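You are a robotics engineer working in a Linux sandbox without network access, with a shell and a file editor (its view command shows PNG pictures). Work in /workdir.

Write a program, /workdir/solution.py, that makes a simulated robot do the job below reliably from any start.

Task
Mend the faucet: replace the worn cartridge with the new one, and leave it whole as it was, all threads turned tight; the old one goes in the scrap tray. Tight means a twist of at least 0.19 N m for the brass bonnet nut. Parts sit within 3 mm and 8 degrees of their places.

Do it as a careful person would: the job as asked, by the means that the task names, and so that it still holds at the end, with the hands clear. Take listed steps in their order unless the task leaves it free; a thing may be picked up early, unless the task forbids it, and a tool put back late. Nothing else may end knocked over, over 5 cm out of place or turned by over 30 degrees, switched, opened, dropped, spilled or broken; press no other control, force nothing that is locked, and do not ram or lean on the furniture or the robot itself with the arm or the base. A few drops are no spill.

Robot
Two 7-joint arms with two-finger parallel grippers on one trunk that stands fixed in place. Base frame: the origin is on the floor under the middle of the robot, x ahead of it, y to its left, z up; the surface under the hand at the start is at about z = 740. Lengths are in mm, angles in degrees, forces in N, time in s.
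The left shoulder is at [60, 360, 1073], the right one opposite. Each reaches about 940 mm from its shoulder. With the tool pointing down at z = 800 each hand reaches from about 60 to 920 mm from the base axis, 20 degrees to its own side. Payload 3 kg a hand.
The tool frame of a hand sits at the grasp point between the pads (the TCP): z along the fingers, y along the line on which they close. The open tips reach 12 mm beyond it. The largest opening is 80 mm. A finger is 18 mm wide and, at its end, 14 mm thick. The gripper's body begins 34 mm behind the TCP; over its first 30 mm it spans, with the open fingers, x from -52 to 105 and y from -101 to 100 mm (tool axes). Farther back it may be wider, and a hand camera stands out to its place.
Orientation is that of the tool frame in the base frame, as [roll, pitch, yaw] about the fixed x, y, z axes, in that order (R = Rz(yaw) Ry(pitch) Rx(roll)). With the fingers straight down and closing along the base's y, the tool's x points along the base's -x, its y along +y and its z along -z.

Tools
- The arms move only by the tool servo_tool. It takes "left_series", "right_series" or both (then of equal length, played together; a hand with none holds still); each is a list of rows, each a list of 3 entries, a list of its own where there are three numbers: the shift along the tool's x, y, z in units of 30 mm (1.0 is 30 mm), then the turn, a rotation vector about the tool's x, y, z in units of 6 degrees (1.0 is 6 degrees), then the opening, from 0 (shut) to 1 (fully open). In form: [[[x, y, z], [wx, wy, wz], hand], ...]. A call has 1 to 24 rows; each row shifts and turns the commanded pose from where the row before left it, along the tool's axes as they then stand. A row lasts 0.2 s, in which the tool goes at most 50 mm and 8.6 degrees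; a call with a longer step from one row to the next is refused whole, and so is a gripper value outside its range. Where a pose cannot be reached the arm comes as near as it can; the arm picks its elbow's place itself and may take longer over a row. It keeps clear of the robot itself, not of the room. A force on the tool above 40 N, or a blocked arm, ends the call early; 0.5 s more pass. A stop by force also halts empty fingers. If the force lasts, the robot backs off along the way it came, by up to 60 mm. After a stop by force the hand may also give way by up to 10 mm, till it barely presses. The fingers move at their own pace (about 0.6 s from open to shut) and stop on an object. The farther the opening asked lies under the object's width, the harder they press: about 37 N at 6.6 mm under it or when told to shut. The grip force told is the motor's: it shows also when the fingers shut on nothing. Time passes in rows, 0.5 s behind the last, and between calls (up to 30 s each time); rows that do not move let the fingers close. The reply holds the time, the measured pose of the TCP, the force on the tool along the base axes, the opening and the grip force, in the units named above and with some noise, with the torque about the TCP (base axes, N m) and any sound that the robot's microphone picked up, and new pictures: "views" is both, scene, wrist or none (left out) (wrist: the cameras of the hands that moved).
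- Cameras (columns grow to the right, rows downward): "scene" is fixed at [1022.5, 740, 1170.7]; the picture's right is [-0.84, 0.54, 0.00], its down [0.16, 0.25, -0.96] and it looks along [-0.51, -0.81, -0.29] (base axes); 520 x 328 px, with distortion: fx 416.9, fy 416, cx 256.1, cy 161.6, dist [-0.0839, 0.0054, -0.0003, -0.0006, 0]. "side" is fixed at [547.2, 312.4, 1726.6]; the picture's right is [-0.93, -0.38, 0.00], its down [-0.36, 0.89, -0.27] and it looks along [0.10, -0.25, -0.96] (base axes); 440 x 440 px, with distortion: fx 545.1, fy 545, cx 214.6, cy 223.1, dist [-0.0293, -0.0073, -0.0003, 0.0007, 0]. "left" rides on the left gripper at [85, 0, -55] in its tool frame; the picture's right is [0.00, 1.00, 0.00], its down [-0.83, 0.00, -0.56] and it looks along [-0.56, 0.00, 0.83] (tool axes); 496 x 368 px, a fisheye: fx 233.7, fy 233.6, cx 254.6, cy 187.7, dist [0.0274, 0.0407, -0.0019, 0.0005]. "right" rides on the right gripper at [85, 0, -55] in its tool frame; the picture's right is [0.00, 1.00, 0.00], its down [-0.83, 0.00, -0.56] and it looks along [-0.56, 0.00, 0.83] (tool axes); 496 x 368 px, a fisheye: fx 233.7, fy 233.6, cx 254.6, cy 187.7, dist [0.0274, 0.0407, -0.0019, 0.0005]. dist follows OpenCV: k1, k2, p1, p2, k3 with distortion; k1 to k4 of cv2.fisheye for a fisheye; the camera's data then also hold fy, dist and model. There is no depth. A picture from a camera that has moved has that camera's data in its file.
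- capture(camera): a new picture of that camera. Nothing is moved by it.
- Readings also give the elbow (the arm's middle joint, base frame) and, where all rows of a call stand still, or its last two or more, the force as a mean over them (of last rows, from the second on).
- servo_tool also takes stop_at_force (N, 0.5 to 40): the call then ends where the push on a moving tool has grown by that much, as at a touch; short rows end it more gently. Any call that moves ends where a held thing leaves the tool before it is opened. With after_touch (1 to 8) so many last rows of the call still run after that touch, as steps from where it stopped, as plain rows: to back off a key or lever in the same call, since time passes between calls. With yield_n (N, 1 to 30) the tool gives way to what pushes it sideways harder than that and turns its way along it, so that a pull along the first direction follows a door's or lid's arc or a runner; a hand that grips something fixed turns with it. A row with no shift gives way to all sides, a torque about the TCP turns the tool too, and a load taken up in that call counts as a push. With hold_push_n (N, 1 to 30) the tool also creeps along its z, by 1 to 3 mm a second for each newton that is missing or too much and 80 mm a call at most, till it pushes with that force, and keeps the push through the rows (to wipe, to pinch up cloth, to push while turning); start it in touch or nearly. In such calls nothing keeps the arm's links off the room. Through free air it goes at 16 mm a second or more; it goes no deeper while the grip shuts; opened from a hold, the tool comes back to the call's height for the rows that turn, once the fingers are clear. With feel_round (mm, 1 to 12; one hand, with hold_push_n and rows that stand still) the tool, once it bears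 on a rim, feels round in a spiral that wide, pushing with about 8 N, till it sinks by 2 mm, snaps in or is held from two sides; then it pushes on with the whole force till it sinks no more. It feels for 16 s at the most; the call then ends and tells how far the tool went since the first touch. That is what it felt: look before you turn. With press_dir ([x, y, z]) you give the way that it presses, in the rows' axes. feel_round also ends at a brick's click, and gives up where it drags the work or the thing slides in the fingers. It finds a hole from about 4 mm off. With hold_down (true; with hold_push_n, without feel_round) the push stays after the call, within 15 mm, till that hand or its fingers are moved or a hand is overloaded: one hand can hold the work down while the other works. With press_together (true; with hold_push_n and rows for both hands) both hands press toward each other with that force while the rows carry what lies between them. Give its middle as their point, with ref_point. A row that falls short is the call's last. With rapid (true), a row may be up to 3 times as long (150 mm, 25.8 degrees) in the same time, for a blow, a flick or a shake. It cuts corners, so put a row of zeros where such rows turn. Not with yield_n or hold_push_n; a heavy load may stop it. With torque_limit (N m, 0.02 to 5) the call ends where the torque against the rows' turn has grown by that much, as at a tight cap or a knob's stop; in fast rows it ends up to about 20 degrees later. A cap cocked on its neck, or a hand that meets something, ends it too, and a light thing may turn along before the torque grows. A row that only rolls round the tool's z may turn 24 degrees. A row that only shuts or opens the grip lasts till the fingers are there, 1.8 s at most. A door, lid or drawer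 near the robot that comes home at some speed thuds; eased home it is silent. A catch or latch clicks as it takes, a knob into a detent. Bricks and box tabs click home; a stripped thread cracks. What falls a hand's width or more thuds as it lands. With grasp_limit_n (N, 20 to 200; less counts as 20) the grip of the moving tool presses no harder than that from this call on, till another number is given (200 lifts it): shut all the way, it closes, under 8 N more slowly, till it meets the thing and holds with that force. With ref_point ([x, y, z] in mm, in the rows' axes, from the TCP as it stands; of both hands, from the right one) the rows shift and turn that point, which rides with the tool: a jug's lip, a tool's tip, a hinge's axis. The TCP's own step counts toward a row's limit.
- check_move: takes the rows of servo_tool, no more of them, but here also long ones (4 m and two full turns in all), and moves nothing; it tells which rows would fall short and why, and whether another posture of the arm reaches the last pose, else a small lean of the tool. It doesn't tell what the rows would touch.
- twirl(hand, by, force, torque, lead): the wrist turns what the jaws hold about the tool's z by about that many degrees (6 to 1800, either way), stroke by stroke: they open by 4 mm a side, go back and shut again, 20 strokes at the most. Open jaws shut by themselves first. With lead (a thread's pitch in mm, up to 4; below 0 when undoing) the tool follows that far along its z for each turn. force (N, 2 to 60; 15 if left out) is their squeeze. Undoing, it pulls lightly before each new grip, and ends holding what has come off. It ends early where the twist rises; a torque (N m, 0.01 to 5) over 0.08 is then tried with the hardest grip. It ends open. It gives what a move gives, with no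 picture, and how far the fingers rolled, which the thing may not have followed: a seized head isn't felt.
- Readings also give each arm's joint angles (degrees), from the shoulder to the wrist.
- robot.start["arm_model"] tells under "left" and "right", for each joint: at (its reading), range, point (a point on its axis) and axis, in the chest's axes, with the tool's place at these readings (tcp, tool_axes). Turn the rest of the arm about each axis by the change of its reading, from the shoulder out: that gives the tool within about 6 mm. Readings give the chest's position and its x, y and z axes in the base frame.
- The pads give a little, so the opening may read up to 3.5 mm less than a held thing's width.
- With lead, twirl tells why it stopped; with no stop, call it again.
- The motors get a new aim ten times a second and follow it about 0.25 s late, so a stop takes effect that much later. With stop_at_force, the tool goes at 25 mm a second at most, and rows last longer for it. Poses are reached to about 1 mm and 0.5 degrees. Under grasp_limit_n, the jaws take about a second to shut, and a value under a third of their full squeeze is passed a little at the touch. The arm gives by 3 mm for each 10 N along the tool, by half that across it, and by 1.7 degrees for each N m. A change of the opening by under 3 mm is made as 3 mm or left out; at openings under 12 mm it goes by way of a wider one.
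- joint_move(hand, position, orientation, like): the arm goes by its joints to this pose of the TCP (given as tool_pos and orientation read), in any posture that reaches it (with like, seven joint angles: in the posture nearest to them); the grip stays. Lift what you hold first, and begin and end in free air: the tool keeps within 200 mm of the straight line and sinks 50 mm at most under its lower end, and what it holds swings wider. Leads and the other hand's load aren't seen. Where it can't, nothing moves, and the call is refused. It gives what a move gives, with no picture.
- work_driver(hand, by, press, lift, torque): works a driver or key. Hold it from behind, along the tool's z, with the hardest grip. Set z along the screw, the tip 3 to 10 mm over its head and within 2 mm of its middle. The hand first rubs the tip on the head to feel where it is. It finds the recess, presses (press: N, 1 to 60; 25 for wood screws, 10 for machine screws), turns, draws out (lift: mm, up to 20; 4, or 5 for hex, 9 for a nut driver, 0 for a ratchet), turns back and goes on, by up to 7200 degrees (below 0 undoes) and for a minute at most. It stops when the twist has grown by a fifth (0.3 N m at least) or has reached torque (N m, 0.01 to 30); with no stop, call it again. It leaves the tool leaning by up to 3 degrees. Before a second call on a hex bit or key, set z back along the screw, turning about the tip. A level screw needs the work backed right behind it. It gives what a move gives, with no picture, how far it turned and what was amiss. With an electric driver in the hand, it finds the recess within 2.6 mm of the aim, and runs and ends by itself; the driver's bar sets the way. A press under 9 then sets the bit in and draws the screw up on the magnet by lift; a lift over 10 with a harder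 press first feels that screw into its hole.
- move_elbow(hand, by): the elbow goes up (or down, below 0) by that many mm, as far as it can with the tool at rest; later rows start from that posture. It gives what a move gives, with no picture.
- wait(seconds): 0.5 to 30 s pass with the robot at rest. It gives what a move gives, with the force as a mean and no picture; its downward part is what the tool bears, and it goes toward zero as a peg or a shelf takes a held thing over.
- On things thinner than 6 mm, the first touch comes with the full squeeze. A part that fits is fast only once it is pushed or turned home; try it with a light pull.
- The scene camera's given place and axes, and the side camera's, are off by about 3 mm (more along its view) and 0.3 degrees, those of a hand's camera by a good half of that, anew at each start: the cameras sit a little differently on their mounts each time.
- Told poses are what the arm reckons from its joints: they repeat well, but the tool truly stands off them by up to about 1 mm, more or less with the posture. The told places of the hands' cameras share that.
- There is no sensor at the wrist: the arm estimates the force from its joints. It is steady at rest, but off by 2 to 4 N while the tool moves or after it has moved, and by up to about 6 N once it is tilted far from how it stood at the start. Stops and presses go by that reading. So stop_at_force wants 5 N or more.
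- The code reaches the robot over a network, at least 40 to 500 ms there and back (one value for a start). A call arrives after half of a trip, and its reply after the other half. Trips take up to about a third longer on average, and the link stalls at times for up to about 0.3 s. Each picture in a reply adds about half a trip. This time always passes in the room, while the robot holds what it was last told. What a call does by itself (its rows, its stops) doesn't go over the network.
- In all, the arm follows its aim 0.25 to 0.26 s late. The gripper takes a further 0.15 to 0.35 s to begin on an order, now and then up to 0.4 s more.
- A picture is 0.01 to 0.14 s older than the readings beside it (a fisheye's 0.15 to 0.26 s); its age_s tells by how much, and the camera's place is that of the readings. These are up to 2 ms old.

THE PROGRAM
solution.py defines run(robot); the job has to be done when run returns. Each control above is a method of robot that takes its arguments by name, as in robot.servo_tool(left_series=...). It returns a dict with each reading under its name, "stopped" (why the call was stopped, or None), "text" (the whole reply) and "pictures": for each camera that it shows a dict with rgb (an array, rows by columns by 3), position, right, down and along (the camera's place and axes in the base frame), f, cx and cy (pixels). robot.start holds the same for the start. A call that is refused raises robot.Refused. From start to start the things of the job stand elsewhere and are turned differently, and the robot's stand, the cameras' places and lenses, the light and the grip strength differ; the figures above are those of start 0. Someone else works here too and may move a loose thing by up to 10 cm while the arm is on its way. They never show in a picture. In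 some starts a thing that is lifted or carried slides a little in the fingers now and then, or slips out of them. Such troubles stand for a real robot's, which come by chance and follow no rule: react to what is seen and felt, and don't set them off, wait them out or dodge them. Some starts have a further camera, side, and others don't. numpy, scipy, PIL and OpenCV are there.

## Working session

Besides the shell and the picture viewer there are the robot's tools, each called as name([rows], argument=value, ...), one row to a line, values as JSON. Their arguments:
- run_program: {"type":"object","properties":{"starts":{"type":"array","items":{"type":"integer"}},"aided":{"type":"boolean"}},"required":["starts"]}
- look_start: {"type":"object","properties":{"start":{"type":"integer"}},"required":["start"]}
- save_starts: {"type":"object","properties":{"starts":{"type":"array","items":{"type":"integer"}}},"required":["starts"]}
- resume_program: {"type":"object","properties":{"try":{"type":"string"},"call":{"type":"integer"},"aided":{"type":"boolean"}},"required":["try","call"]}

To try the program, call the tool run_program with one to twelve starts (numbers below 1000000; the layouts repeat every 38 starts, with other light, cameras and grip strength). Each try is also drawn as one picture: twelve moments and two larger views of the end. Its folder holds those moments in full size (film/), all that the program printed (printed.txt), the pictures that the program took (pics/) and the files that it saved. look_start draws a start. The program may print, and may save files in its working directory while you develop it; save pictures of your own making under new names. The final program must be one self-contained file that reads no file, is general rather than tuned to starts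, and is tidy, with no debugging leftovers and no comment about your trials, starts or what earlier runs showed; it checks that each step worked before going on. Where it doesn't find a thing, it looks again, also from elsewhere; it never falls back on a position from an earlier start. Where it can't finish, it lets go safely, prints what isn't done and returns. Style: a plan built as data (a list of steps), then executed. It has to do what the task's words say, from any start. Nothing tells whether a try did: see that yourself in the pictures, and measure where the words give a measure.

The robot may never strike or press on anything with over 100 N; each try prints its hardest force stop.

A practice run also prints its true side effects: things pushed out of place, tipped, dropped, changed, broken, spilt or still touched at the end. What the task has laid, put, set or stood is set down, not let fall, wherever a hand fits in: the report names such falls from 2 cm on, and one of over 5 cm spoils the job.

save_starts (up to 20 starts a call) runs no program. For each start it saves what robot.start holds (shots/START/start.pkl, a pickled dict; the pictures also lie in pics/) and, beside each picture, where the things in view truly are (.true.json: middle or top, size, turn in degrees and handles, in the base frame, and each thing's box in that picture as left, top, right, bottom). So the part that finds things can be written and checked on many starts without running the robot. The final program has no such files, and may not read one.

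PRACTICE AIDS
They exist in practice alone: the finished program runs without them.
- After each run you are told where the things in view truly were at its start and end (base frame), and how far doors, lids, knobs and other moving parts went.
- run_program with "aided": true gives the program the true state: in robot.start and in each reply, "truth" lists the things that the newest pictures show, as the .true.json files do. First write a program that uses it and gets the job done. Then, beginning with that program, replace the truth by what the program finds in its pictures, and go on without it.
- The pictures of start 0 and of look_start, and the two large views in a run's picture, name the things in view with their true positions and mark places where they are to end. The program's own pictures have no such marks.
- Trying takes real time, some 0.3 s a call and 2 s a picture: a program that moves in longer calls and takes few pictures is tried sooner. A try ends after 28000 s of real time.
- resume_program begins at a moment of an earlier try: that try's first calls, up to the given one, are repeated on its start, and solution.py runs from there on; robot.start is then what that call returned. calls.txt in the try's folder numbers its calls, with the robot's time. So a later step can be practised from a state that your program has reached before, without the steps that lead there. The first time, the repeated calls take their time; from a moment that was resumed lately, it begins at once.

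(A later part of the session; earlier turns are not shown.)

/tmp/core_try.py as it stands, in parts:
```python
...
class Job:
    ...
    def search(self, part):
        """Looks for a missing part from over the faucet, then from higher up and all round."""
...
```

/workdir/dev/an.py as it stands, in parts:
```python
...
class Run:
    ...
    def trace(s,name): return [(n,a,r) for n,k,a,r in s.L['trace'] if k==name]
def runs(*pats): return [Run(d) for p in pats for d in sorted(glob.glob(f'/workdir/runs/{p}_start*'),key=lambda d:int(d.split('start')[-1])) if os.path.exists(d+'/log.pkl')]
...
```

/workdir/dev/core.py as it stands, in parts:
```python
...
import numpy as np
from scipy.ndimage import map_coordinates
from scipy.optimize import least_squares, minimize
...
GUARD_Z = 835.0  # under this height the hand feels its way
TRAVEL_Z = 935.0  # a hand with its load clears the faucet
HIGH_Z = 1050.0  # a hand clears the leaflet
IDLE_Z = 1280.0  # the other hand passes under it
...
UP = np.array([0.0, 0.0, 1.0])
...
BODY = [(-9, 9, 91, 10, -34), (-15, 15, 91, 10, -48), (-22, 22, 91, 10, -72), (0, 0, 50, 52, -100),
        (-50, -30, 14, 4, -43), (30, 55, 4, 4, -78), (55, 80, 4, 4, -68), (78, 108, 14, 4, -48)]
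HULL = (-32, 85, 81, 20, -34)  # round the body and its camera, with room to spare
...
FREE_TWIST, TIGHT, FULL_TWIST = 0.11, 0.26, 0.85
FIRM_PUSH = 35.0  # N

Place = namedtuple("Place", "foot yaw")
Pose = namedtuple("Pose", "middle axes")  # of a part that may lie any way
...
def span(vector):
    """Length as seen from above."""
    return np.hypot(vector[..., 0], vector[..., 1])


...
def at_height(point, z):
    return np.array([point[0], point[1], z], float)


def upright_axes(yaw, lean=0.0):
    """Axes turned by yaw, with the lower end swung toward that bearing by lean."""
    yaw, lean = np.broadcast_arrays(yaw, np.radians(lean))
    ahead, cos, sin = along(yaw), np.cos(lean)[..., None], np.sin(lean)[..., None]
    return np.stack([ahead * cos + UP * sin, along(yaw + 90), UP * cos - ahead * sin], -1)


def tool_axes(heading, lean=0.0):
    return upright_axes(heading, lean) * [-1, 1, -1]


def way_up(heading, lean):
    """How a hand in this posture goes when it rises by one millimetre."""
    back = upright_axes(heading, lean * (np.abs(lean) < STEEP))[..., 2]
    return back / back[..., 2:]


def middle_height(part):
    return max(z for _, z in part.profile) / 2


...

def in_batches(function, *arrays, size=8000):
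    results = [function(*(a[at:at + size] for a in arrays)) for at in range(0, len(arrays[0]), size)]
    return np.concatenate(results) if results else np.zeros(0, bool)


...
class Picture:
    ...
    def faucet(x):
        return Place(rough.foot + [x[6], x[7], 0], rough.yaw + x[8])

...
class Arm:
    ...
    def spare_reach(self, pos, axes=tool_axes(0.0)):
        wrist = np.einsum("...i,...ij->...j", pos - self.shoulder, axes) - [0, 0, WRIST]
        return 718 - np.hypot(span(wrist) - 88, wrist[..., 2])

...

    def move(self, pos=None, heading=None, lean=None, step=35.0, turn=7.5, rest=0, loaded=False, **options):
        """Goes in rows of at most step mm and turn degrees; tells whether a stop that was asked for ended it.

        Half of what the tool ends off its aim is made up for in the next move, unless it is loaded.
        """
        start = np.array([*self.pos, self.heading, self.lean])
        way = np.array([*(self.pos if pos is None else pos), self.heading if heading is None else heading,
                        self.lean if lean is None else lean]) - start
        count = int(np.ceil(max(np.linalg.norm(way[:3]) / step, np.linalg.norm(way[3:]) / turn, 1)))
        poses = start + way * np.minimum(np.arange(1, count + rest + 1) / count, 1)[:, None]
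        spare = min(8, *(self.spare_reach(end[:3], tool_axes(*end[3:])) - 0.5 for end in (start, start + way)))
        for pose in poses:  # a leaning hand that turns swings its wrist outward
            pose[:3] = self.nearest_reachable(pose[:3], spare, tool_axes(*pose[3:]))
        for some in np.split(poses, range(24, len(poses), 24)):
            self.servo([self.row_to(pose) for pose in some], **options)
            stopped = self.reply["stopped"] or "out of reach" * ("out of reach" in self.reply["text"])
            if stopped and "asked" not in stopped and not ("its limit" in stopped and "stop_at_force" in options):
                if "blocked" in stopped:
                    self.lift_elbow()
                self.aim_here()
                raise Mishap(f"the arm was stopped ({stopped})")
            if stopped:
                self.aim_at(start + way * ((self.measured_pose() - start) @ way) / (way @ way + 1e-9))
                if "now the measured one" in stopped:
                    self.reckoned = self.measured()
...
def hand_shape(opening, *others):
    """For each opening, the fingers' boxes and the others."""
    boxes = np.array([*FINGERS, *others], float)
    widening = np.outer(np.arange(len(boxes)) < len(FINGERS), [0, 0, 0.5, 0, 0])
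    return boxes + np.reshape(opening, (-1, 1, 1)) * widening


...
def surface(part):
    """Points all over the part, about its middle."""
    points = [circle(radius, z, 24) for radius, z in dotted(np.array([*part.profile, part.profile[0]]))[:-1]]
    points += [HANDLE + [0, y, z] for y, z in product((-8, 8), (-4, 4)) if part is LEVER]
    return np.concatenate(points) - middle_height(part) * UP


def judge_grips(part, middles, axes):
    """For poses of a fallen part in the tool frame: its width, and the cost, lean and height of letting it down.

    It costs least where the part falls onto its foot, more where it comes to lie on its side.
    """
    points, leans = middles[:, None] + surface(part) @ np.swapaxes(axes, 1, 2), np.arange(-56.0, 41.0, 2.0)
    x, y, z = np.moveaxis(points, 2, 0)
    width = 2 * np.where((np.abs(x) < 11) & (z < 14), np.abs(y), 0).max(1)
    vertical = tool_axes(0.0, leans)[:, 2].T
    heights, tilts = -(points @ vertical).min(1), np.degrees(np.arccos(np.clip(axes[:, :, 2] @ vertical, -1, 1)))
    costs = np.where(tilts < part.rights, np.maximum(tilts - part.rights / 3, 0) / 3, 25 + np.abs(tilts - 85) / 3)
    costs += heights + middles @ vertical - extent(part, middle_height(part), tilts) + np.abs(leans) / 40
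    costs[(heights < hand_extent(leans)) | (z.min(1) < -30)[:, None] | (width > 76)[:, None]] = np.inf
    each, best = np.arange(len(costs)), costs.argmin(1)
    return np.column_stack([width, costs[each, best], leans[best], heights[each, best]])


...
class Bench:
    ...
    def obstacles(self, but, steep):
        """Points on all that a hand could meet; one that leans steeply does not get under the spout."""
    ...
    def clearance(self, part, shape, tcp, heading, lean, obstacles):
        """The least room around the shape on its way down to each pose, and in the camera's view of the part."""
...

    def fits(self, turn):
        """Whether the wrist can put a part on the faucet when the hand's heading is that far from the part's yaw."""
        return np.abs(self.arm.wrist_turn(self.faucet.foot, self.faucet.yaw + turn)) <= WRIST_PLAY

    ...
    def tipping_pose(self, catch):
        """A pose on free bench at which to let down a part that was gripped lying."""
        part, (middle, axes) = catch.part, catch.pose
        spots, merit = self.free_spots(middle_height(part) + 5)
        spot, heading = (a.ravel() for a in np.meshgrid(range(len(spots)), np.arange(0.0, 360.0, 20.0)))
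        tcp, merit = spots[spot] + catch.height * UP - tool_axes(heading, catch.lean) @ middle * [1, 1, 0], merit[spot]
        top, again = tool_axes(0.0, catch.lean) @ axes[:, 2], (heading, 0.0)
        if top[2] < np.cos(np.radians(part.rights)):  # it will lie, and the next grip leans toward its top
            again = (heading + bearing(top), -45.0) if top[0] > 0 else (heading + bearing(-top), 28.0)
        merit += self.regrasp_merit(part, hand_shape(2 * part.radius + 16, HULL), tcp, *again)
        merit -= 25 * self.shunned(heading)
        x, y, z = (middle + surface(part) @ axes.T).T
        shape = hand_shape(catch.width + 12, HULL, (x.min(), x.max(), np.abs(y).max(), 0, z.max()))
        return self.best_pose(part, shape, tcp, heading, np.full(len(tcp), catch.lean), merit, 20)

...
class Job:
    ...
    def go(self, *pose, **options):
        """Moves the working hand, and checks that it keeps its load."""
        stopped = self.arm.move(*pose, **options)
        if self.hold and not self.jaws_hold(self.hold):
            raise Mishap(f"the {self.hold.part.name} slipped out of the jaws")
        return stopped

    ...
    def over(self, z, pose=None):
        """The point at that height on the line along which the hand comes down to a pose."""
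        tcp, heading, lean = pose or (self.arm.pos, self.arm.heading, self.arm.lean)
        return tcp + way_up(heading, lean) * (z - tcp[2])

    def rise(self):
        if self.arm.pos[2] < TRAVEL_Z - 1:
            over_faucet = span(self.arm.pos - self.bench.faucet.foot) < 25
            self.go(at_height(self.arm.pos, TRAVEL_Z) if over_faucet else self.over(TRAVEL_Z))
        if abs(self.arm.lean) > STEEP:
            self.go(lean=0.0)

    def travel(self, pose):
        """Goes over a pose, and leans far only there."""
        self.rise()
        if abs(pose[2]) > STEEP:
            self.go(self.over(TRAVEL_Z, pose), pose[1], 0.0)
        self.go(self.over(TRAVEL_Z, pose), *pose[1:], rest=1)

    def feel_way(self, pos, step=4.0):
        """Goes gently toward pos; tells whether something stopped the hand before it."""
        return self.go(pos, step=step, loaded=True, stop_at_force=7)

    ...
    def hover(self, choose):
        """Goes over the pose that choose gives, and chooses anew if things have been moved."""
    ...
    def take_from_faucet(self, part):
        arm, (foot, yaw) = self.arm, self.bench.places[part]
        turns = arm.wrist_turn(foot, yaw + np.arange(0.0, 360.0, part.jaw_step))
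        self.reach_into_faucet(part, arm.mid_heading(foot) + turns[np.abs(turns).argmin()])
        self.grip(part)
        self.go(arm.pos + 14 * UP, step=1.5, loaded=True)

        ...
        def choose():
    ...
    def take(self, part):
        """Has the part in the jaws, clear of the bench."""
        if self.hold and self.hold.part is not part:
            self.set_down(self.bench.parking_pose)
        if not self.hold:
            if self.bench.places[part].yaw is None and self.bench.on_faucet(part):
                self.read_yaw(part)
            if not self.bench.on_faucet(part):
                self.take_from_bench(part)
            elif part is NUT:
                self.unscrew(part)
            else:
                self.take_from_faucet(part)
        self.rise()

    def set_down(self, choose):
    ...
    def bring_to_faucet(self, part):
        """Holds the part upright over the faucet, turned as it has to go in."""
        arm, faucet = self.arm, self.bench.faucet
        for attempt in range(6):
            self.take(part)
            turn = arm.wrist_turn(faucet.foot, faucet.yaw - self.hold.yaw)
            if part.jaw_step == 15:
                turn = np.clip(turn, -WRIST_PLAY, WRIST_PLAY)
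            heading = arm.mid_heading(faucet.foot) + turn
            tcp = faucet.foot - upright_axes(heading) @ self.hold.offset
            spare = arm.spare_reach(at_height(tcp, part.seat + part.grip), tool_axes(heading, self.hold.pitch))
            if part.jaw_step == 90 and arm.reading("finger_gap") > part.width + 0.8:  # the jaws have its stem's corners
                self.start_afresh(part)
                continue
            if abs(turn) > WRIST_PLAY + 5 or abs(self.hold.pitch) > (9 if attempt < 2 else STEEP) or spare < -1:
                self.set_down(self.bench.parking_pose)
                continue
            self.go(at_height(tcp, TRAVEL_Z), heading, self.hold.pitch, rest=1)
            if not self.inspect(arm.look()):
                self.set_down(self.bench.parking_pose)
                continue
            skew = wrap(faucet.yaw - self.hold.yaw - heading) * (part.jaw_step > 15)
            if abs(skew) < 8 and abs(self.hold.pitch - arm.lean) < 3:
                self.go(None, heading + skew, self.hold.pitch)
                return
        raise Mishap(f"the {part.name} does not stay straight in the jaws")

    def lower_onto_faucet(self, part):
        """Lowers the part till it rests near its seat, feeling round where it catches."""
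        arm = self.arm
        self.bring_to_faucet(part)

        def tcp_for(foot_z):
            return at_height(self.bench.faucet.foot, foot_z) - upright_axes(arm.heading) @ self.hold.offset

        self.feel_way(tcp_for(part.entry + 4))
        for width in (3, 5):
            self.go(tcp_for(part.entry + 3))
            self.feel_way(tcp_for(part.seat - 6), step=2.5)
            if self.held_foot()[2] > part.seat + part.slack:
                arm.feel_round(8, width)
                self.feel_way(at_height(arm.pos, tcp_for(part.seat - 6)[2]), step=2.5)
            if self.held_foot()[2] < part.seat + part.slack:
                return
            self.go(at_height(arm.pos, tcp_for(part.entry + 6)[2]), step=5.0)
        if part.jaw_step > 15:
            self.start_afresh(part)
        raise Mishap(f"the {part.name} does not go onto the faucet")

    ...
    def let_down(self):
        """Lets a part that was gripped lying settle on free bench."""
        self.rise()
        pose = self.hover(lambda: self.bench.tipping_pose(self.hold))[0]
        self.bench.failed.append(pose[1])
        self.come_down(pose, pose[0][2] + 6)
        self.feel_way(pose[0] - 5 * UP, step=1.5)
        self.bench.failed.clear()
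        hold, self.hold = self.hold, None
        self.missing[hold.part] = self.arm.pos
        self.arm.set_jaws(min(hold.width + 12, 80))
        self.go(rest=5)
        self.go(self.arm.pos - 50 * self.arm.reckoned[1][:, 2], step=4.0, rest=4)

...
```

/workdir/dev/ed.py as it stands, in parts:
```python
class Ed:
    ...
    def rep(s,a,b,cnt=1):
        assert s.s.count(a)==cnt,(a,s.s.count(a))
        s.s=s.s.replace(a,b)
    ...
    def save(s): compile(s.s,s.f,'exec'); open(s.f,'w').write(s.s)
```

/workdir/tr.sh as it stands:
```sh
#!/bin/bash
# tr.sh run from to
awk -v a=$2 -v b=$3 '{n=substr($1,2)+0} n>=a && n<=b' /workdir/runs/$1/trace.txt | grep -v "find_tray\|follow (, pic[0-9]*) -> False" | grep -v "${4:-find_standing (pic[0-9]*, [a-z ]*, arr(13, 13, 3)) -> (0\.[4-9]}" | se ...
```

View /workdir/runs/076_start156/film.png

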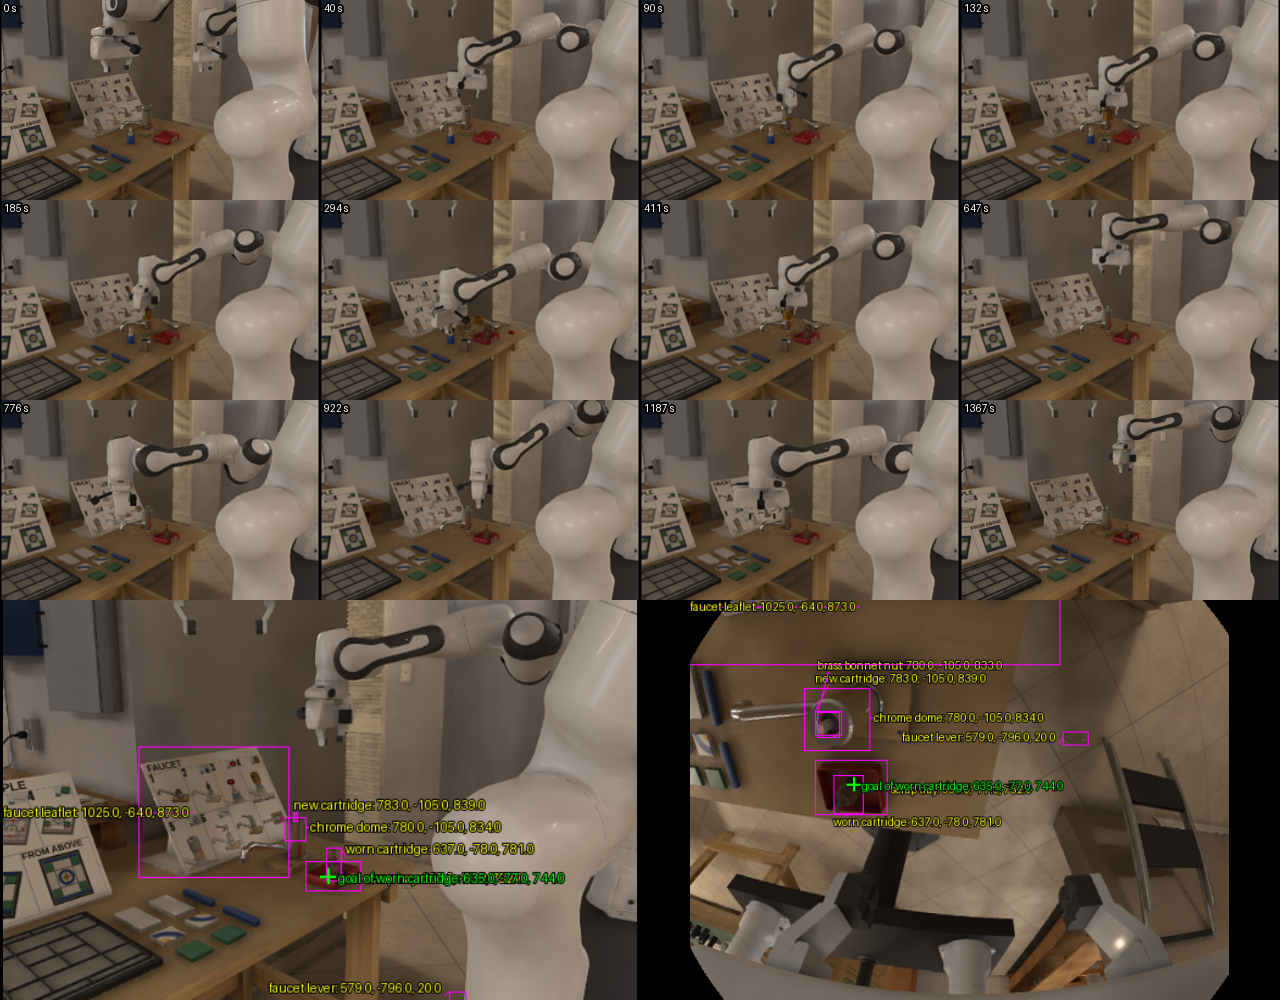

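```bash
cd /workdir && for f in $(grep -l "follow (, pic[0-9]*) -> True" runs/0[3-7]*/trace.txt); do python3 - "$f" <<'E'
import sys,re
L=open(sys.argv[1]).read().split('\n'); step=''; last=''
for i,l in enumerate(L):
    if 'STEP' in l: step=l.split('STEP')[1]
    if re.search(r'\] > ',l): last=l.split('> ')[1][:34]
    if re.search(r'follow \(, pic\d*\) -> True',l):
        far=[re.sub(r'.*pic\d+, ([a-z ]+), arr\((\d+), 3\).*-> ',r'\1 ',x)[:60] for x in L[i-12:i] if re.search(r'find_standing.*arr\(\d+, 3\)',x) and x.split(']')[0]==l.split(']')[0]]
        print(sys.argv[1][5:-10],step,'|',last,'|',far)
E
done 2>/dev/null | cut -c1-190 | tail -32
```

```text
031_start4  push in the new cartridge | read_yaw (, new cartridge) | []
031_start4  put the ring back | take (, ring) | ['lever (0.50, [ 763.71 -165.61  757.  ])', 'nut (0.00, None)']
031_start4  put the ring back | take (, ring) | ['lever (0.48, [ 707.08 -250.05  740.  ])']
031_start5  put the ring back | take (, ring) | ['ring (0.76, [581.63 185.99 740.  ])']
031_start6  put the ring back | take (, ring) | []
031_start6  put the ring back | take (, ring) | []
031_start6  put the ring back | take (, ring) | []
031_start6  put the ring back | take (, ring) | []
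031_start6  put the ring back | take (, ring) | []
031_start6  put the ring back | take (, ring) | []
031_start6  put the ring back | take (, ring) | []
031_start6  put the ring back | take (, ring) | ['ring (0.77, [730.62 151.29 740.  ])']
036_start9  drop | read_yaw (, new cartridge) | ['new cartridge (0.72, [489.01  -9.84 740.  ])']
037_start9  fix dome | let_down () | []
051_start69  put the worn cartridge in the tray | set_down (, ) | ['ring (0.31, [746.66  57.56 744.  ])']
051_start69  put the worn cartridge in the tray | set_down (, ) | ['ring (0.27, [748.65  57.41 744.  ])']
054_start82  put the ring back | take (, ring) | ['lever (0.69, [ 641.32 -156.37  740.  ])']
059_start102  take off the ring | set_down (, ) | ['dome (0.20, [547.34 143.45 740.  ])']
059_start102  push in the new cartridge | read_yaw (, new cartridge) | []
059_start90  push the dome back on | take (, dome) | ['lever (0.58, [ 473.19 -152.29  740.  ])']
059_start95  push in the new cartridge | read_yaw (, new cartridge) | ['new cartridge (0.15, [812.78 245.61 740.  ])']
059_start95  push in the new cartridge | read_yaw (, new cartridge) | ['new cartridge (0.15, [812.78 245.61 740.  ])']
059_start95  put the ring back | take (, ring) | []
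060_start99  take off the lever | let_down () | []
065_start16  put the ring back | take (, ring) | ['lever (0.20, [609.94  34.48 757.  ])']
065_start16  put the ring back | take (, ring) | []
067_start14  push the dome back on | take (, dome) | ['dome (0.60, [ 496.03 -145.61  740.  ]) 0.5s']
073_start17  put the worn cartridge in the tray | let_down () | ['new cartridge (0.22, [ 693.83 -115.49  740.  ])']
073_start17  put the worn cartridge in the tray | read_yaw (, worn cartridge) | ['new cartridge (0.00, None)', 'dome (0.63, [618.48 -37.37 740.  ])', 'nut (0.15, [ 753.99 -146.65  740.  ])',
073_start9  take off the lever | let_down () | []
074_start25  put the worn cartridge in the tray | set_down (, ) | []
```

```bash
cd /workdir && cat dev/ed.py && cat > e1.py <<'E'
import sys; sys.path.insert(0,'dev')
from ed import Ed
e=Ed()
e.rep('from scipy.ndimage import map_coordinates','from scipy.ndimage import map_coordinates, maximum_filter1d')
e.rep('''TRAVEL_Z = 935.0  # a hand with its load clears the faucet
''','''CARRY_Z = 775.0  # the foot of a carried part clears the tray and all that lies flat
TRAVEL_Z = 935.0  # a hand with its load clears the faucet
''')
e.rep('''FIRM_PUSH = 35.0  # N
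''','''FIRM_PUSH = 35.0  # N
CARRY_STEP, TURN_STEP = 10.0, 7.5  # in a row
''')
e.rep('''def in_batches(''','''def steps_between(start, end, step, turn):
    """How many steps of at most step mm and turn degrees lead from one pose of a hand to another."""
    way = np.subtract(end, start)
    return int(np.ceil(max(np.linalg.norm(way[:3]) / step, np.linalg.norm(way[3:]) / turn, 1)))


def in_batches(''')
e.rep('''    def move(self, pos=None, heading=None, lean=None, step=35.0, turn=7.5, rest=0, loaded=False, **options):''',
'''    def move(self, pos=None, heading=None, lean=None, via=(), step=35.0, turn=TURN_STEP, rest=0, loaded=False, **stops):''')
e.rep('''        way = np.array([*(self.pos if pos is None else pos), self.heading if heading is None else heading,
                        self.lean if lean is None else lean]) - start
        count = int(np.ceil(max(np.linalg.norm(way[:3]) / step, np.linalg.norm(way[3:]) / turn, 1)))
        poses = start + way * np.minimum(np.arange(1, count + rest + 1) / count, 1)[:, None]
        spare = min(8, *(self.spare_reach(end[:3], tool_axes(*end[3:])) - 0.5 for end in (start, start + way)))
''','''        end = np.array([*(self.pos if pos is None else pos), self.heading if heading is None else heading,
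                        self.lean if lean is None else lean])
        corners, way = [start, *via, end], end - start
        legs = [np.linspace(a, b, steps_between(a, b, step, turn) + 1)[1:] for a, b in zip(corners, corners[1:])]
        poses = np.vstack(legs + [end] * rest)
        spare = min(8, *(self.spare_reach(pose[:3], tool_axes(*pose[3:])) - 0.5 for pose in (start, end)))
''')
e.rep('''for pose in some], **options)
            stopped''','''for pose in some], **stops)
            stopped''')
e.rep('"stop_at_force" in options):','"stop_at_force" in stops):')
e.rep('''def judge_grips(''','''def load_box(part, pose):
    """The box round a part that has this pose in the tool frame."""
    x, y, z = (pose.middle + surface(part) @ pose.axes.T).T
    return x.min(), x.max(), np.abs(y).max(), 0, z.max()


def judge_grips(''')
e.rep('''        x, y, z = (middle + surface(part) @ axes.T).T
        shape = hand_shape(catch.width + 12, HULL, (x.min(), x.max(), np.abs(y).max(), 0, z.max()))
''','''        shape = hand_shape(catch.width + 12, HULL, load_box(part, catch.pose))
''')
e.rep('''    def fits(self, turn):''','''    def lowest_way(self, hold, poses):
        """From each row of ever higher poses, the lowest that leaves room round the hand and its upright load."""
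        part, axes = hold.part, tool_axes(0.0) @ upright_axes(0.0, -hold.pitch)
        load = Pose(axes @ (hold.offset + middle_height(part) * UP), axes @ upright_axes(hold.yaw))
        shape, every = hand_shape(hold.width, *BODY, load_box(part, load)), poses.reshape(-1, 5)
        room = self.clearance(part, shape, every[:, :3], *every[:, 3:].T, self.obstacles(part, False))
        tight = room.reshape(poses.shape[:2])[:, :-1] < 15
        lowest = (tight * np.arange(1, poses.shape[1])).max(1)
        return poses[np.arange(len(poses)), maximum_filter1d(lowest, 3)]

    def fits(self, turn):''')
e.rep('''        """Moves the working hand, and checks that it keeps its load."""
        stopped =''','''        """Moves the working hand, slowly if it has a load, and checks that it keeps that."""
        if self.hold:
            options.setdefault("step", CARRY_STEP)
        stopped =''')
e.rep('''        return tcp + way_up(heading, lean) * (z - tcp[2])
''','''        on_faucet = span(tcp - self.bench.faucet.foot) < 25
        return tcp + (UP if on_faucet else way_up(heading, lean)) * (z - tcp[2])
''')
e.rep('''            over_faucet = span(self.arm.pos - self.bench.faucet.foot) < 25
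            self.go(at_height(self.arm.pos, TRAVEL_Z) if over_faucet else self.over(TRAVEL_Z))
''','''            self.go(self.over(TRAVEL_Z))
''')
e.rep('''    def travel(self, pose):
        """Goes over a pose, and leans far only there."""
        self.rise()
''','''    def carry(self, pose):
        """Takes an upright part over a pose, no higher than is needed, so that it falls softly if it slips."""
        heights = np.linspace(CARRY_Z + self.hold.part.grip, TRAVEL_Z, 30)
        starts, ends = ([[*self.over(z, end), *end[1:]] for z in heights]
                        for end in ((self.arm.pos, self.arm.heading, self.arm.lean), pose))
        poses = np.linspace(starts, ends, steps_between(starts[0], ends[0], CARRY_STEP, TURN_STEP) + 1)
        *via, end = self.bench.lowest_way(self.hold, poses)
        self.go(end[:3], *end[3:], via=via, rest=1)

    def travel(self, pose):
        """Goes over a pose, and leans far only there."""
        if isinstance(self.hold, Hold):
            return self.carry(pose)
        self.rise()
''')
e.rep('''        self.rise()
        for _ in range(5):
            pose = choose()''','''        if not isinstance(self.hold, Hold):
            self.rise()
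        for _ in range(5):
            pose = choose()''')
e.rep('''        """Has the part in the jaws, clear of the bench."""''','''        """Has the part in the jaws, free to be carried off."""''')
e.rep('''                self.take_from_faucet(part)
        self.rise()
''','''                self.take_from_faucet(part)
''')
e.rep('''            self.go(at_height(tcp, TRAVEL_Z), heading, self.hold.pitch, rest=1)
''','''            self.carry((tcp, heading, self.hold.pitch))
''')
e.rep('''        self.feel_way(tcp_for(part.entry + 4))
''','''        self.go(at_height(tcp_for(0), arm.pos[2]))
        self.feel_way(tcp_for(part.entry + 4))
''')
e.rep('''        self.rise()
        pose = self.hover(lambda: self.bench.tipping_pose(self.hold))[0]''','''        pose = self.hover(lambda: self.bench.tipping_pose(self.hold))[0]''')
e.save()
E
python3 e1.py && awk 'length>120' dev/core.py; python3 -c "
import sys; sys.path.insert(0,'dev'); import core as C; print(C.tool_axes(0.0))"
```

```text
class Ed:
    def __init__(s,f='/workdir/dev/core.py'): s.f=f; s.s=open(f).read()
    def rep(s,a,b,cnt=1):
        assert s.s.count(a)==cnt,(a,s.s.count(a))
        s.s=s.s.replace(a,b)
    def between(s,a,b,new):
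        assert s.s.count(a)==1,(a,s.s.count(a))
        i=s.s.index(a); j=s.s.index(b,i+1); s.s=s.s[:i]+new+s.s[j:]
    def save(s): compile(s.s,s.f,'exec'); open(s.f,'w').write(s.s)
[[-1.000000e+00  6.123234e-17 -0.000000e+00]
 [-0.000000e+00  1.000000e+00 -0.000000e+00]
 [-0.000000e+00  0.000000e+00 -1.000000e+00]]
```

```bash
cd /workdir && cat dev/stub_full.py && cp dev/stub_full.py solution.py
```

```text
import sys; sys.path.insert(0,'/workdir/dev')
import wrap as W
def run(robot): W.run(robot)
```

run_program(starts=[156,161,163,152])

```text
start 156: the program ran to its end; ended at 692 s after 363 calls; force stops 0; side effects: none; picture: runs/077_start156/film.png
truly, at the start (base frame, mm): new cartridge middle [738.0, 57.0, 777.0], turned 92.0 degrees; faucet lever middle [780.0, -70.0, 879.0], turned -90.0 degrees; chrome dome middle [780.0, -105.0, 834.0], turned -90.0 degrees; scrap tray top [635.0, -77.0, 744.0], turned -85.0 degrees; blue liner tile middle [650.0, 204.0, 748.0], turned 0.0 degrees; green tile middle [614.0, 267.0, 745.0], turned -90.0 degrees; patterned tile middle [693.0, 267.0, 745.0], turned 90.0 degrees; green tile middle [614.0, 346.0, 745.0], turned -90.0 degrees; patterned tile middle [693.0, 346.0, 745.0], turned -90.0 degrees; blue liner tile middle [785.0, 204.0, 748.0], turned 0.0 degrees; scrap tray middle [635.0, -77.0, 752.0], turned -85.0 degrees; long white tile middle [798.0, 267.0, 745.0], turned 0.0 degrees; long white tile middle [798.0, 346.0, 745.0], turned 0.0 degrees
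truly, at the end (base frame, mm): new cartridge middle [782.0, -105.0, 839.0], turned -90.0 degrees; faucet lever middle [780.0, -69.0, 879.0], turned -90.0 degrees; chrome dome middle [780.0, -105.0, 834.0], turned -90.0 degrees; worn cartridge middle [636.0, -78.0, 781.0], turned -100.0 degrees; scrap tray top [635.0, -77.0, 744.0], turned -85.0 degrees; scrap tray middle [635.0, -77.0, 752.0], turned -85.0 degrees; faucet leaflet middle [1025.0, -64.0, 873.0], turned -87.0 degrees; blue liner tile middle [785.0, 204.0, 748.0], turned 0.0 degrees
[323] push the lever back on: the arm was stopped (stopped in row 6 (right hand): the held thing left the tool).
[363] The faucet is mended.

start 161: the program ran to its end; ended at 607 s after 311 calls; force stops 0; side effects: none; picture: runs/077_start161/film.png
truly, at the start (base frame, mm): new cartridge middle [510.0, -20.0, 777.0], turned -27.0 degrees; faucet lever middle [644.0, -35.0, 879.0], turned -135.0 degrees; chrome dome middle [619.0, -60.0, 834.0], turned -135.0 degrees; scrap tray top [717.0, 122.0, 744.0], turned -132.0 degrees; scrap tray middle [717.0, 122.0, 752.0], turned -132.0 degrees; blue liner tile middle [745.0, 250.0, 748.0], turned -45.0 degrees; green tile middle [764.0, 320.0, 745.0], turned -135.0 degrees
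truly, at the end (base frame, mm): new cartridge middle [620.0, -62.0, 839.0], turned -135.0 degrees; faucet lever middle [644.0, -35.0, 879.0], turned -135.0 degrees; chrome dome middle [619.0, -60.0, 834.0], turned -135.0 degrees; worn cartridge middle [719.0, 120.0, 781.0], turned -150.0 degrees; scrap tray top [717.0, 122.0, 744.0], turned -132.0 degrees; scrap tray middle [717.0, 122.0, 752.0], turned -132.0 degrees; faucet leaflet middle [927.0, -182.0, 873.0], turned -147.0 degrees; blue liner tile middle [841.0, 155.0, 748.0], turned -45.0 degrees
[311] The faucet is mended.

start 163: the program ran to its end; ended at 591 s after 323 calls; force stops 0; side effects: none; picture: runs/077_start163/film.png
truly, at the start (base frame, mm): new cartridge middle [466.0, 35.0, 777.0], turned 142.0 degrees; faucet lever middle [530.0, -80.0, 879.0], turned -180.0 degrees; chrome dome middle [495.0, -80.0, 834.0], turned -180.0 degrees; scrap tray top [687.0, -52.0, 744.0], turned -168.0 degrees; faucet leaflet middle [665.0, -285.0, 873.0], turned 179.0 degrees; scrap tray middle [687.0, -52.0, 752.0], turned -168.0 degrees; blue liner tile middle [804.0, -85.0, 748.0], turned -90.0 degrees
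truly, at the end (base frame, mm): new cartridge middle [495.0, -82.0, 839.0], turned -180.0 degrees; faucet lever middle [531.0, -80.0, 879.0], turned -180.0 degrees; chrome dome middle [495.0, -80.0, 834.0], turned 180.0 degrees; worn cartridge middle [700.0, -44.0, 781.0], turned -170.0 degrees; scrap tray top [687.0, -52.0, 744.0], turned -168.0 degrees; faucet leaflet middle [665.0, -285.0, 873.0], turned 179.0 degrees; scrap tray middle [687.0, -52.0, 752.0], turned -168.0 degrees; blue liner tile middle [804.0, -85.0, 748.0], turned -90.0 degrees
[323] The faucet is mended.

start 152: the program ran to its end; ended at 862 s after 456 calls; force stops 0; side effects: none; picture: runs/077_start152/film.png
truly, at the start (base frame, mm): new cartridge middle [454.0, -26.0, 777.0], turned 97.0 degrees; faucet lever middle [644.0, -35.0, 879.0], turned -135.0 degrees; chrome dome middle [619.0, -60.0, 834.0], turned -135.0 degrees; scrap tray top [601.0, 104.0, 744.0], turned -153.0 degrees; scrap tray middle [601.0, 104.0, 752.0], turned -153.0 degrees; blue liner tile middle [745.0, 250.0, 748.0], turned -45.0 degrees; green tile middle [764.0, 320.0, 745.0], turned -135.0 degrees; patterned tile middle [820.0, 264.0, 745.0], turned 45.0 degrees; blue liner tile middle [841.0, 155.0, 748.0], turned -45.0 degrees; long white tile middle [894.0, 190.0, 745.0], turned -45.0 degrees; green tile middle [820.0, 376.0, 745.0], turned -135.0 degrees; faucet leaflet middle [849.0, -96.0, 873.0], turned -134.0 degrees; patterned tile middle [876.0, 320.0, 745.0], turned -135.0 degrees
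truly, at the end (base frame, mm): new cartridge middle [621.0, -61.0, 839.0], turned -135.0 degrees; faucet lever middle [644.0, -35.0, 879.0], turned -135.0 degrees; chrome dome middle [619.0, -60.0, 834.0], turned -135.0 degrees; worn cartridge middle [604.0, 104.0, 781.0], turned -100.0 degrees; scrap tray top [601.0, 104.0, 744.0], turned -153.0 degrees; faucet leaflet middle [849.0, -96.0, 873.0], turned -134.0 degrees; scrap tray middle [601.0, 104.0, 752.0], turned -153.0 degrees; blue liner tile middle [841.0, 155.0, 748.0], turned -45.0 degrees
[160] push in the new cartridge: the arm was stopped (stopped in row 14 (right hand): the held thing left the tool).
[389] push the lever back on: the arm was stopped (stopped in row 5 (right hand): the held thing left the tool).
[416] push the lever back on: the arm was stopped (stopped in row 8 (right hand): the held thing left the tool).
[456] The faucet is mended.
```

```bash
cd /workdir && cat > t73.py <<'E'
"""Carry profiles and in-hand scores of traced runs."""
import sys,glob,re; sys.path.insert(0,'dev')
import numpy as np
for name in sys.argv[1:]:
    L=open(f'runs/{name}/trace.txt').read().split('\n'); out=[]; z=0
    for i,l in enumerate(L):
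        m=re.search(r'mv\d+ t\S+ \[([^\]]*)\]',l)
        if m: z=float(m[1].split(',')[2])
        m=re.search(r'find_held \(pic\d+, Hold\(([a-z ]+),.*-> \(([\d.]+), \[([^\]]*)\], (\S+)\)',l)
        if m: out.append(f"{m[1][:3]}@{z:.0f}:{m[2]}({','.join(f'{float(v):.0f}' for v in m[3].split())};{float(m[4]):.0f})")
    print(name,' '.join(out))
E
python3 t73.py 077_start156 077_start161 077_start163 077_start152 067_start14 074_start21; ./tr.sh 077_start156 318 345 | cut -c1-170 | grep -v "find_standing\|follow"
```

```text
077_start156 lev@795:0.51(2,0,-21;3) dom@813:0.61(0,-0,-37;-1) nut@829:0.84(1,-0,-32;-0) rin@790:0.65(1,0,-15;-2) wor@846:0.54(1,0,-64;0) new@910:0.68(0,-0,-64;9) rin@910:0.73(1,-0,-15;-1) nut@926:0.78(-0,0,-32;-0) dom@930:0.64(-0,0,-38;-1) lev@917:0.38(-1,0,-21;0)
077_start161 lev@796:0.49(-2,-0,-20;-4) lev@796:0.52(-2,-0,-20;-4) dom@813:0.58(-0,-0,-37;-1) nut@807:0.81(-0,-0,-32;-0) rin@789:0.59(0,0,-14;-2) wor@838:0.57(1,-0,-64;1) new@903:0.67(1,-0,-64;1) rin@909:0.59(-0,-0,-14;-2) nut@927:0.82(-1,0,-32;-0) dom@930:0.58(0,-0,-37;-1) lev@916:0.43(-0,-0,-21;-0)
077_start163 lev@796:0.52(-3,0,-20;-5) lev@796:0.51(-2,0,-20;-5) dom@812:0.61(-1,0,-37;-0) nut@807:0.74(-1,0,-36;-0) nut@807:0.77(-1,0,-36;-0) rin@790:0.67(0,0,-15;-2) wor@902:0.50(1,0,-64;1) new@902:0.56(1,0,-64;2) rin@910:0.72(1,0,-14;-2) nut@926:0.74(-1,0,-31;0) dom@930:0.48(-1,0,-37;-0) lev@916:0.47(-0,-0,-21;-1)
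077_start152 lev@839:0.51(1,-0,-21;4) lev@796:0.55(1,-0,-21;4) dom@838:0.64(-0,0,-38;-1) nut@829:0.76(1,-0,-31;-0) rin@796:0.65(-0,0,-15;-1) wor@845:0.58(0,-0,-64;0) new@902:0.62(1,-0,-64;0) rin@910:0.67(0,-0,-15;-1) nut@926:0.73(0,-0,-32;0) dom@931:0.56(0,0,-38;-1) lev@917:0.40(1,0,-21;2)
067_start14 lev@935:0.40(2,0,-28;3) lev@935:0.45(2,0,-28;3) dom@936:0.20(-2,0,-42;-7) dom@935:0.21(-2,0,-43;-7) dom@935:0.21(-2,0,-43;-7) nut@935:0.72(1,0,-33;-0) rin@936:0.68(1,0,-17;-2) wor@935:0.53(2,-0,-74;1) wor@935:0.57(2,-0,-74;1) new@935:0.72(1,-0,-74;1) rin@935:0.70(-2,0,-15;-1) nut@935:0.70(-1,0,-41;-0) dom@935:0.51(-1,0,-47;-0) lev@935:0.40(-1,0,-30;-1)
074_start21 lev@935:0.46(3,0,-23;12) lev@934:0.43(3,0,-23;12) dom@934:0.59(-1,0,-38;-1) nut@936:0.69(0,0,-32;-0) rin@935:0.68(1,0,-15;-1) wor@935:0.61(1,0,-64;0) new@935:0.72(-0,0,-64;1) rin@935:0.68(0,0,-14;-2) nut@934:0.76(-0,0,-32;-0) dom@935:0.64(-0,0,-38;-1) lev@936:0.53(-0,0,-21;1)
[318]    mv10 t600.1 [683.9, -226.0, 808.6] [-179.9, 0.0, -179.7] F[0.1, -0.4, 0.3] Tz0.08 g68.0 {'saf': 7}  
[320]    mv1 t601.8 [683.8, -226.0, 808.6] [-179.9, 0.0, -179.7] F[-0.1, -0.4, 0.3] Tz0.08 g68.0   
[321]    mv12 t605.0 [683.3, -226.1, 761.0] [-179.9, 0.0, -179.7] F[-0.3, 0.1, 0.0] Tz0.04 g68.0 {'saf': 7}  
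[321] > grip (, lever)
[322]    mv1 t607.0 [683.3, -226.2, 761.1] [-179.9, 0.0, 179.9] F[-0.6, 0.1, -0.3] Tz0.01 g44.7   
[323]    mv24 t608.9 [690.9, -215.8, 795.8] [-179.9, 0.1, -172.6] F[-0.8, -0.6, -0.5] Tz-0.04 g24.6  STOP row 6 : the held thing left the tool; the commanded pose is now 
[323] PRINT While trying to push the lever back on: the arm was stopped (row 6 : the held thing left the tool; the commanded pose is now the measured one).
[324]    mv1 t610.6 [690.9, -216.0, 795.7] [-179.9, 0.1, -172.6] F[-0.9, -0.8, -0.2] Tz-0.03 g79.6   
[324] > stand_up (, lever)
[324] > locate (, lever)
[325]    mv4 t612.2 [691.0, -215.9, 934.4] [-179.9, 0.0, -172.6] F[0.8, -0.6, -0.4] Tz0.08 g79.6   
[326]    mv13 t615.6 [680.7, -172.2, 935.2] [180.0, 0.1, 107.1] F[1.3, -0.4, -0.1] Tz-0.04 g79.6   
[328]    mv14 t619.5 [647.1, -225.7, 935.2] [180.0, 0.1, -167.2] F[0.1, 0.6, 0.4] Tz0.02 g79.6   
[330]    mv14 t623.5 [701.2, -259.9, 934.7] [179.8, -0.1, -81.0] F[-0.6, 0.2, -0.5] Tz-0.01 g79.6   
[332]    mv15 t627.6 [734.7, -206.0, 935.3] [179.9, 0.0, 12.7] F[-1.1, -0.2, -0.7] Tz-0.05 g79.6   
[333] find_lying ((pic327, pic329, pic331, pic333), lever, (0, 18, 90, 162, 180)) -> (0.39, Pose([ 676.55 -225.09  753.15] tilt1 top>-139 x[ 1.   -0.05  0.02])) 9.6s
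[333] STEP push the lever back on
[333] > lower_onto_faucet (, lever)
[333] > take (, lever)
[333] > read_yaw (, lever)
[334]    mv4 t639.2 [676.3, -225.0, 934.5] [-179.8, 0.0, 12.2] F[0.3, -0.2, 0.0] Tz0.0 g79.6   
[336]    mv14 t643.2 [676.7, -225.0, 935.5] [179.9, 0.3, -77.5] F[-0.4, 0.9, 1.0] Tz0.02 g79.6   
[338]    mv14 t647.1 [676.6, -225.0, 935.3] [179.9, 0.1, -167.5] F[-0.4, -0.6, -0.6] Tz-0.1 g79.6   
[340]    mv14 t651.1 [676.5, -225.4, 934.4] [179.7, 0.1, 102.3] F[-0.1, -0.5, 0.3] Tz0.01 g79.6   
[341] peak_yaw (arr(360,)) -> 356.07
[341] best_pose (, lever, 15, 2) -> ([ 676.5  -224.95  761.  ], -3.93, 0.00)
[341] best_pose (, lever, 15, 2) -> ([ 676.5  -224.95  761.  ], -3.93, 0.00)
[342]    mv11 t655.5 [676.5, -224.7, 935.0] [-179.8, -0.2, 176.2] F[-0.3, -0.5, 0.6] Tz0.0 g67.5   
[344]    mv3 t657.4 [676.5, -225.3, 847.7] [179.9, 0.0, 176.0] F[0.7, 0.1, -0.2] Tz-0.04 g67.5   
[345]    mv10 t660.2 [677.4, -225.2, 808.4] [179.9, 0.0, 176.1] F[-0.1, -0.6, 0.5] Tz-0.04 g67.5 {'saf': 7}  
```

```bash
cd /workdir && ./tr.sh 077_start152 158 250 | cut -c1-190 | grep -v "find_standing\|follow\|  mv" ; ./tr.sh 077_start152 159 161 | grep mv | cut -c1-150;  ./tr.sh 077_start152 388 389 | grep mv| cut -c1-150; ./tr.sh 077_start152 415 416 | grep mv| cut -c1-150
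```

```text
[158] > grip (, new cartridge)
[160] PRINT While trying to push in the new cartridge: the arm was stopped (row 14 : the held thing left the tool; the commanded pose is now the measured one).
[161] > stand_up (, new cartridge)
[161] > locate (, new cartridge)
[170] find_lying ((pic164, pic166, pic168, pic170), new cartridge, (0, 18, 90, 162, 180, 109)) -> (0.58, Pose([541.43   8.56 756.5 ] tilt89 top>20 x[-0.05  0.08  1.  ])) 1.7s
[170] find_lying ((pic164, pic166, pic168, pic170), new cartridge, range(0, 61, 15)) -> (0.00, None)
[178] find_lying ((pic172, pic174, pic176, pic178), new cartridge, (0, 18, 90, 162, 180, 109)) -> (0.56, Pose([541.46   8.47 756.52] tilt89 top>21 x[-0.12  0.29  0.95])) 1.5s
[178] > tip (, new cartridge, Pose([541.46   8.47 756.52] tilt89 top>21 x[-0.12  0.29  0.95]))
[178] best_pose (, new cartridge, 10) -> ([519.92   0.4  759.2 ], 18.00, 0) 0.8s
[178] lying_grasp (, new cartridge, Pose([541.46   8.47 756.52] tilt89 top>21 x[-0.12  0.29  0.95])) -> (([519.92   0.4  759.2 ], 18.00, 0), Catch(new cartridge,[-22.98   1.02   2.68],up[-1.
[183] > let_down ()
[184] best_pose (, new cartridge, 20) -> ([482.07  20.73 761.37], 40.00, 4.00)
[193] > locate (, new cartridge)
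[202] find_lying ((pic196, pic198, pic200, pic202), new cartridge, (0, 18, 90, 162, 180, 109)) -> (0.57, Pose([502.35  33.72 756.51] tilt89 top>42 x[ 0.03 -0.05  1.  ])) 1.5s
[202] > tip (, new cartridge, Pose([502.35  33.72 756.51] tilt89 top>42 x[ 0.03 -0.05  1.  ]))
[203]    check_move None every row is in reach
[203] best_pose (, new cartridge, 10) -> ([505.11  36.2  762.44], 42.00, -32) 0.8s
[203] lying_grasp (, new cartridge, Pose([502.35  33.72 756.51] tilt89 top>42 x[ 0.03 -0.05  1.  ])) -> (([505.11  36.2  762.44], 42.00, -32), Catch(new cartridge,[0. 0. 7.],up[-0.84 -0.01 -
[209] > let_down ()
[212]    check_move None every row is in reach
[212] best_pose (, new cartridge, 20) -> ([495.67  39.25 785.82], -40.00, 40.00)
[222] > locate (, new cartridge)
[232] find_lying ((pic226, pic228, pic230, pic232), new cartridge, (0, 18, 90, 162, 180, 109)) -> (0.56, Pose([485.2   48.01 776.85] tilt1 top>-157 x[1.   0.08 0.01])) 1.2s
[232] STEP push in the new cartridge
[232] > lower_onto_faucet (, new cartridge)
[232] > take (, new cartridge)
[232] > read_yaw (, new cartridge)
[240] peak_yaw (arr(360,)) -> 121.76
[240] best_pose (, new cartridge, 15, 2) -> ([485.02  47.76 804.  ], 121.76, 0.00)
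[240] best_pose (, new cartridge, 15, 2) -> ([485.02  47.76 804.  ], 121.76, 0.00)
[247] > grip (, new cartridge)
[159]    mv1 t278.5 [455.9, -24.8, 803.6] [-179.8, 0.2, 10.5] F[-0.5, -0.5, -0.7] Tz-0.19 g9.1   
[160]    mv24 t281.9 [505.0, -34.7, 839.1] [-179.9, 0.2, -60.5] F[-2.0, 0.2, -1.0] Tz-0.14 g0.0  STOP row 14 : the held thing left the tool; the comma
[161]    mv1 t283.5 [505.0, -35.0, 838.9] [-179.9, 0.2, -60.4] F[-1.7, -0.2, -0.5] Tz-0.16 g79.9   
[388]    mv1 t730.6 [500.3, -144.5, 761.3] [-179.8, -0.3, -45.0] F[-0.8, -1.7, -0.9] Tz-0.13 g44.4   
[389]    mv24 t732.1 [499.9, -144.6, 803.8] [179.9, 0.0, -45.1] F[-0.9, -0.4, -0.7] Tz-0.24 g2.9  STOP row 5 : the held thing left the tool; the comma
[415]    mv1 t785.4 [501.9, -141.1, 761.3] [-180.0, 0.1, -46.9] F[-0.8, -1.1, -0.5] Tz-0.15 g44.6   
[416]    mv24 t787.5 [501.2, -141.5, 835.3] [-180.0, 0.1, -46.9] F[-0.1, -1.8, -1.2] Tz-0.23 g34.6  STOP row 8 : the held thing left the tool; the com
```

```bash
cd /workdir && cat > e1.py <<'E'
import sys; sys.path.insert(0,'dev')
from ed import Ed
e=Ed()
e.rep("[:, :-1] < 15\n","[:, :-1] < 20\n")
e.save()
E
python3 e1.py; cp dev/core.py dev/core_v13.py
```

```text
(no output)
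```

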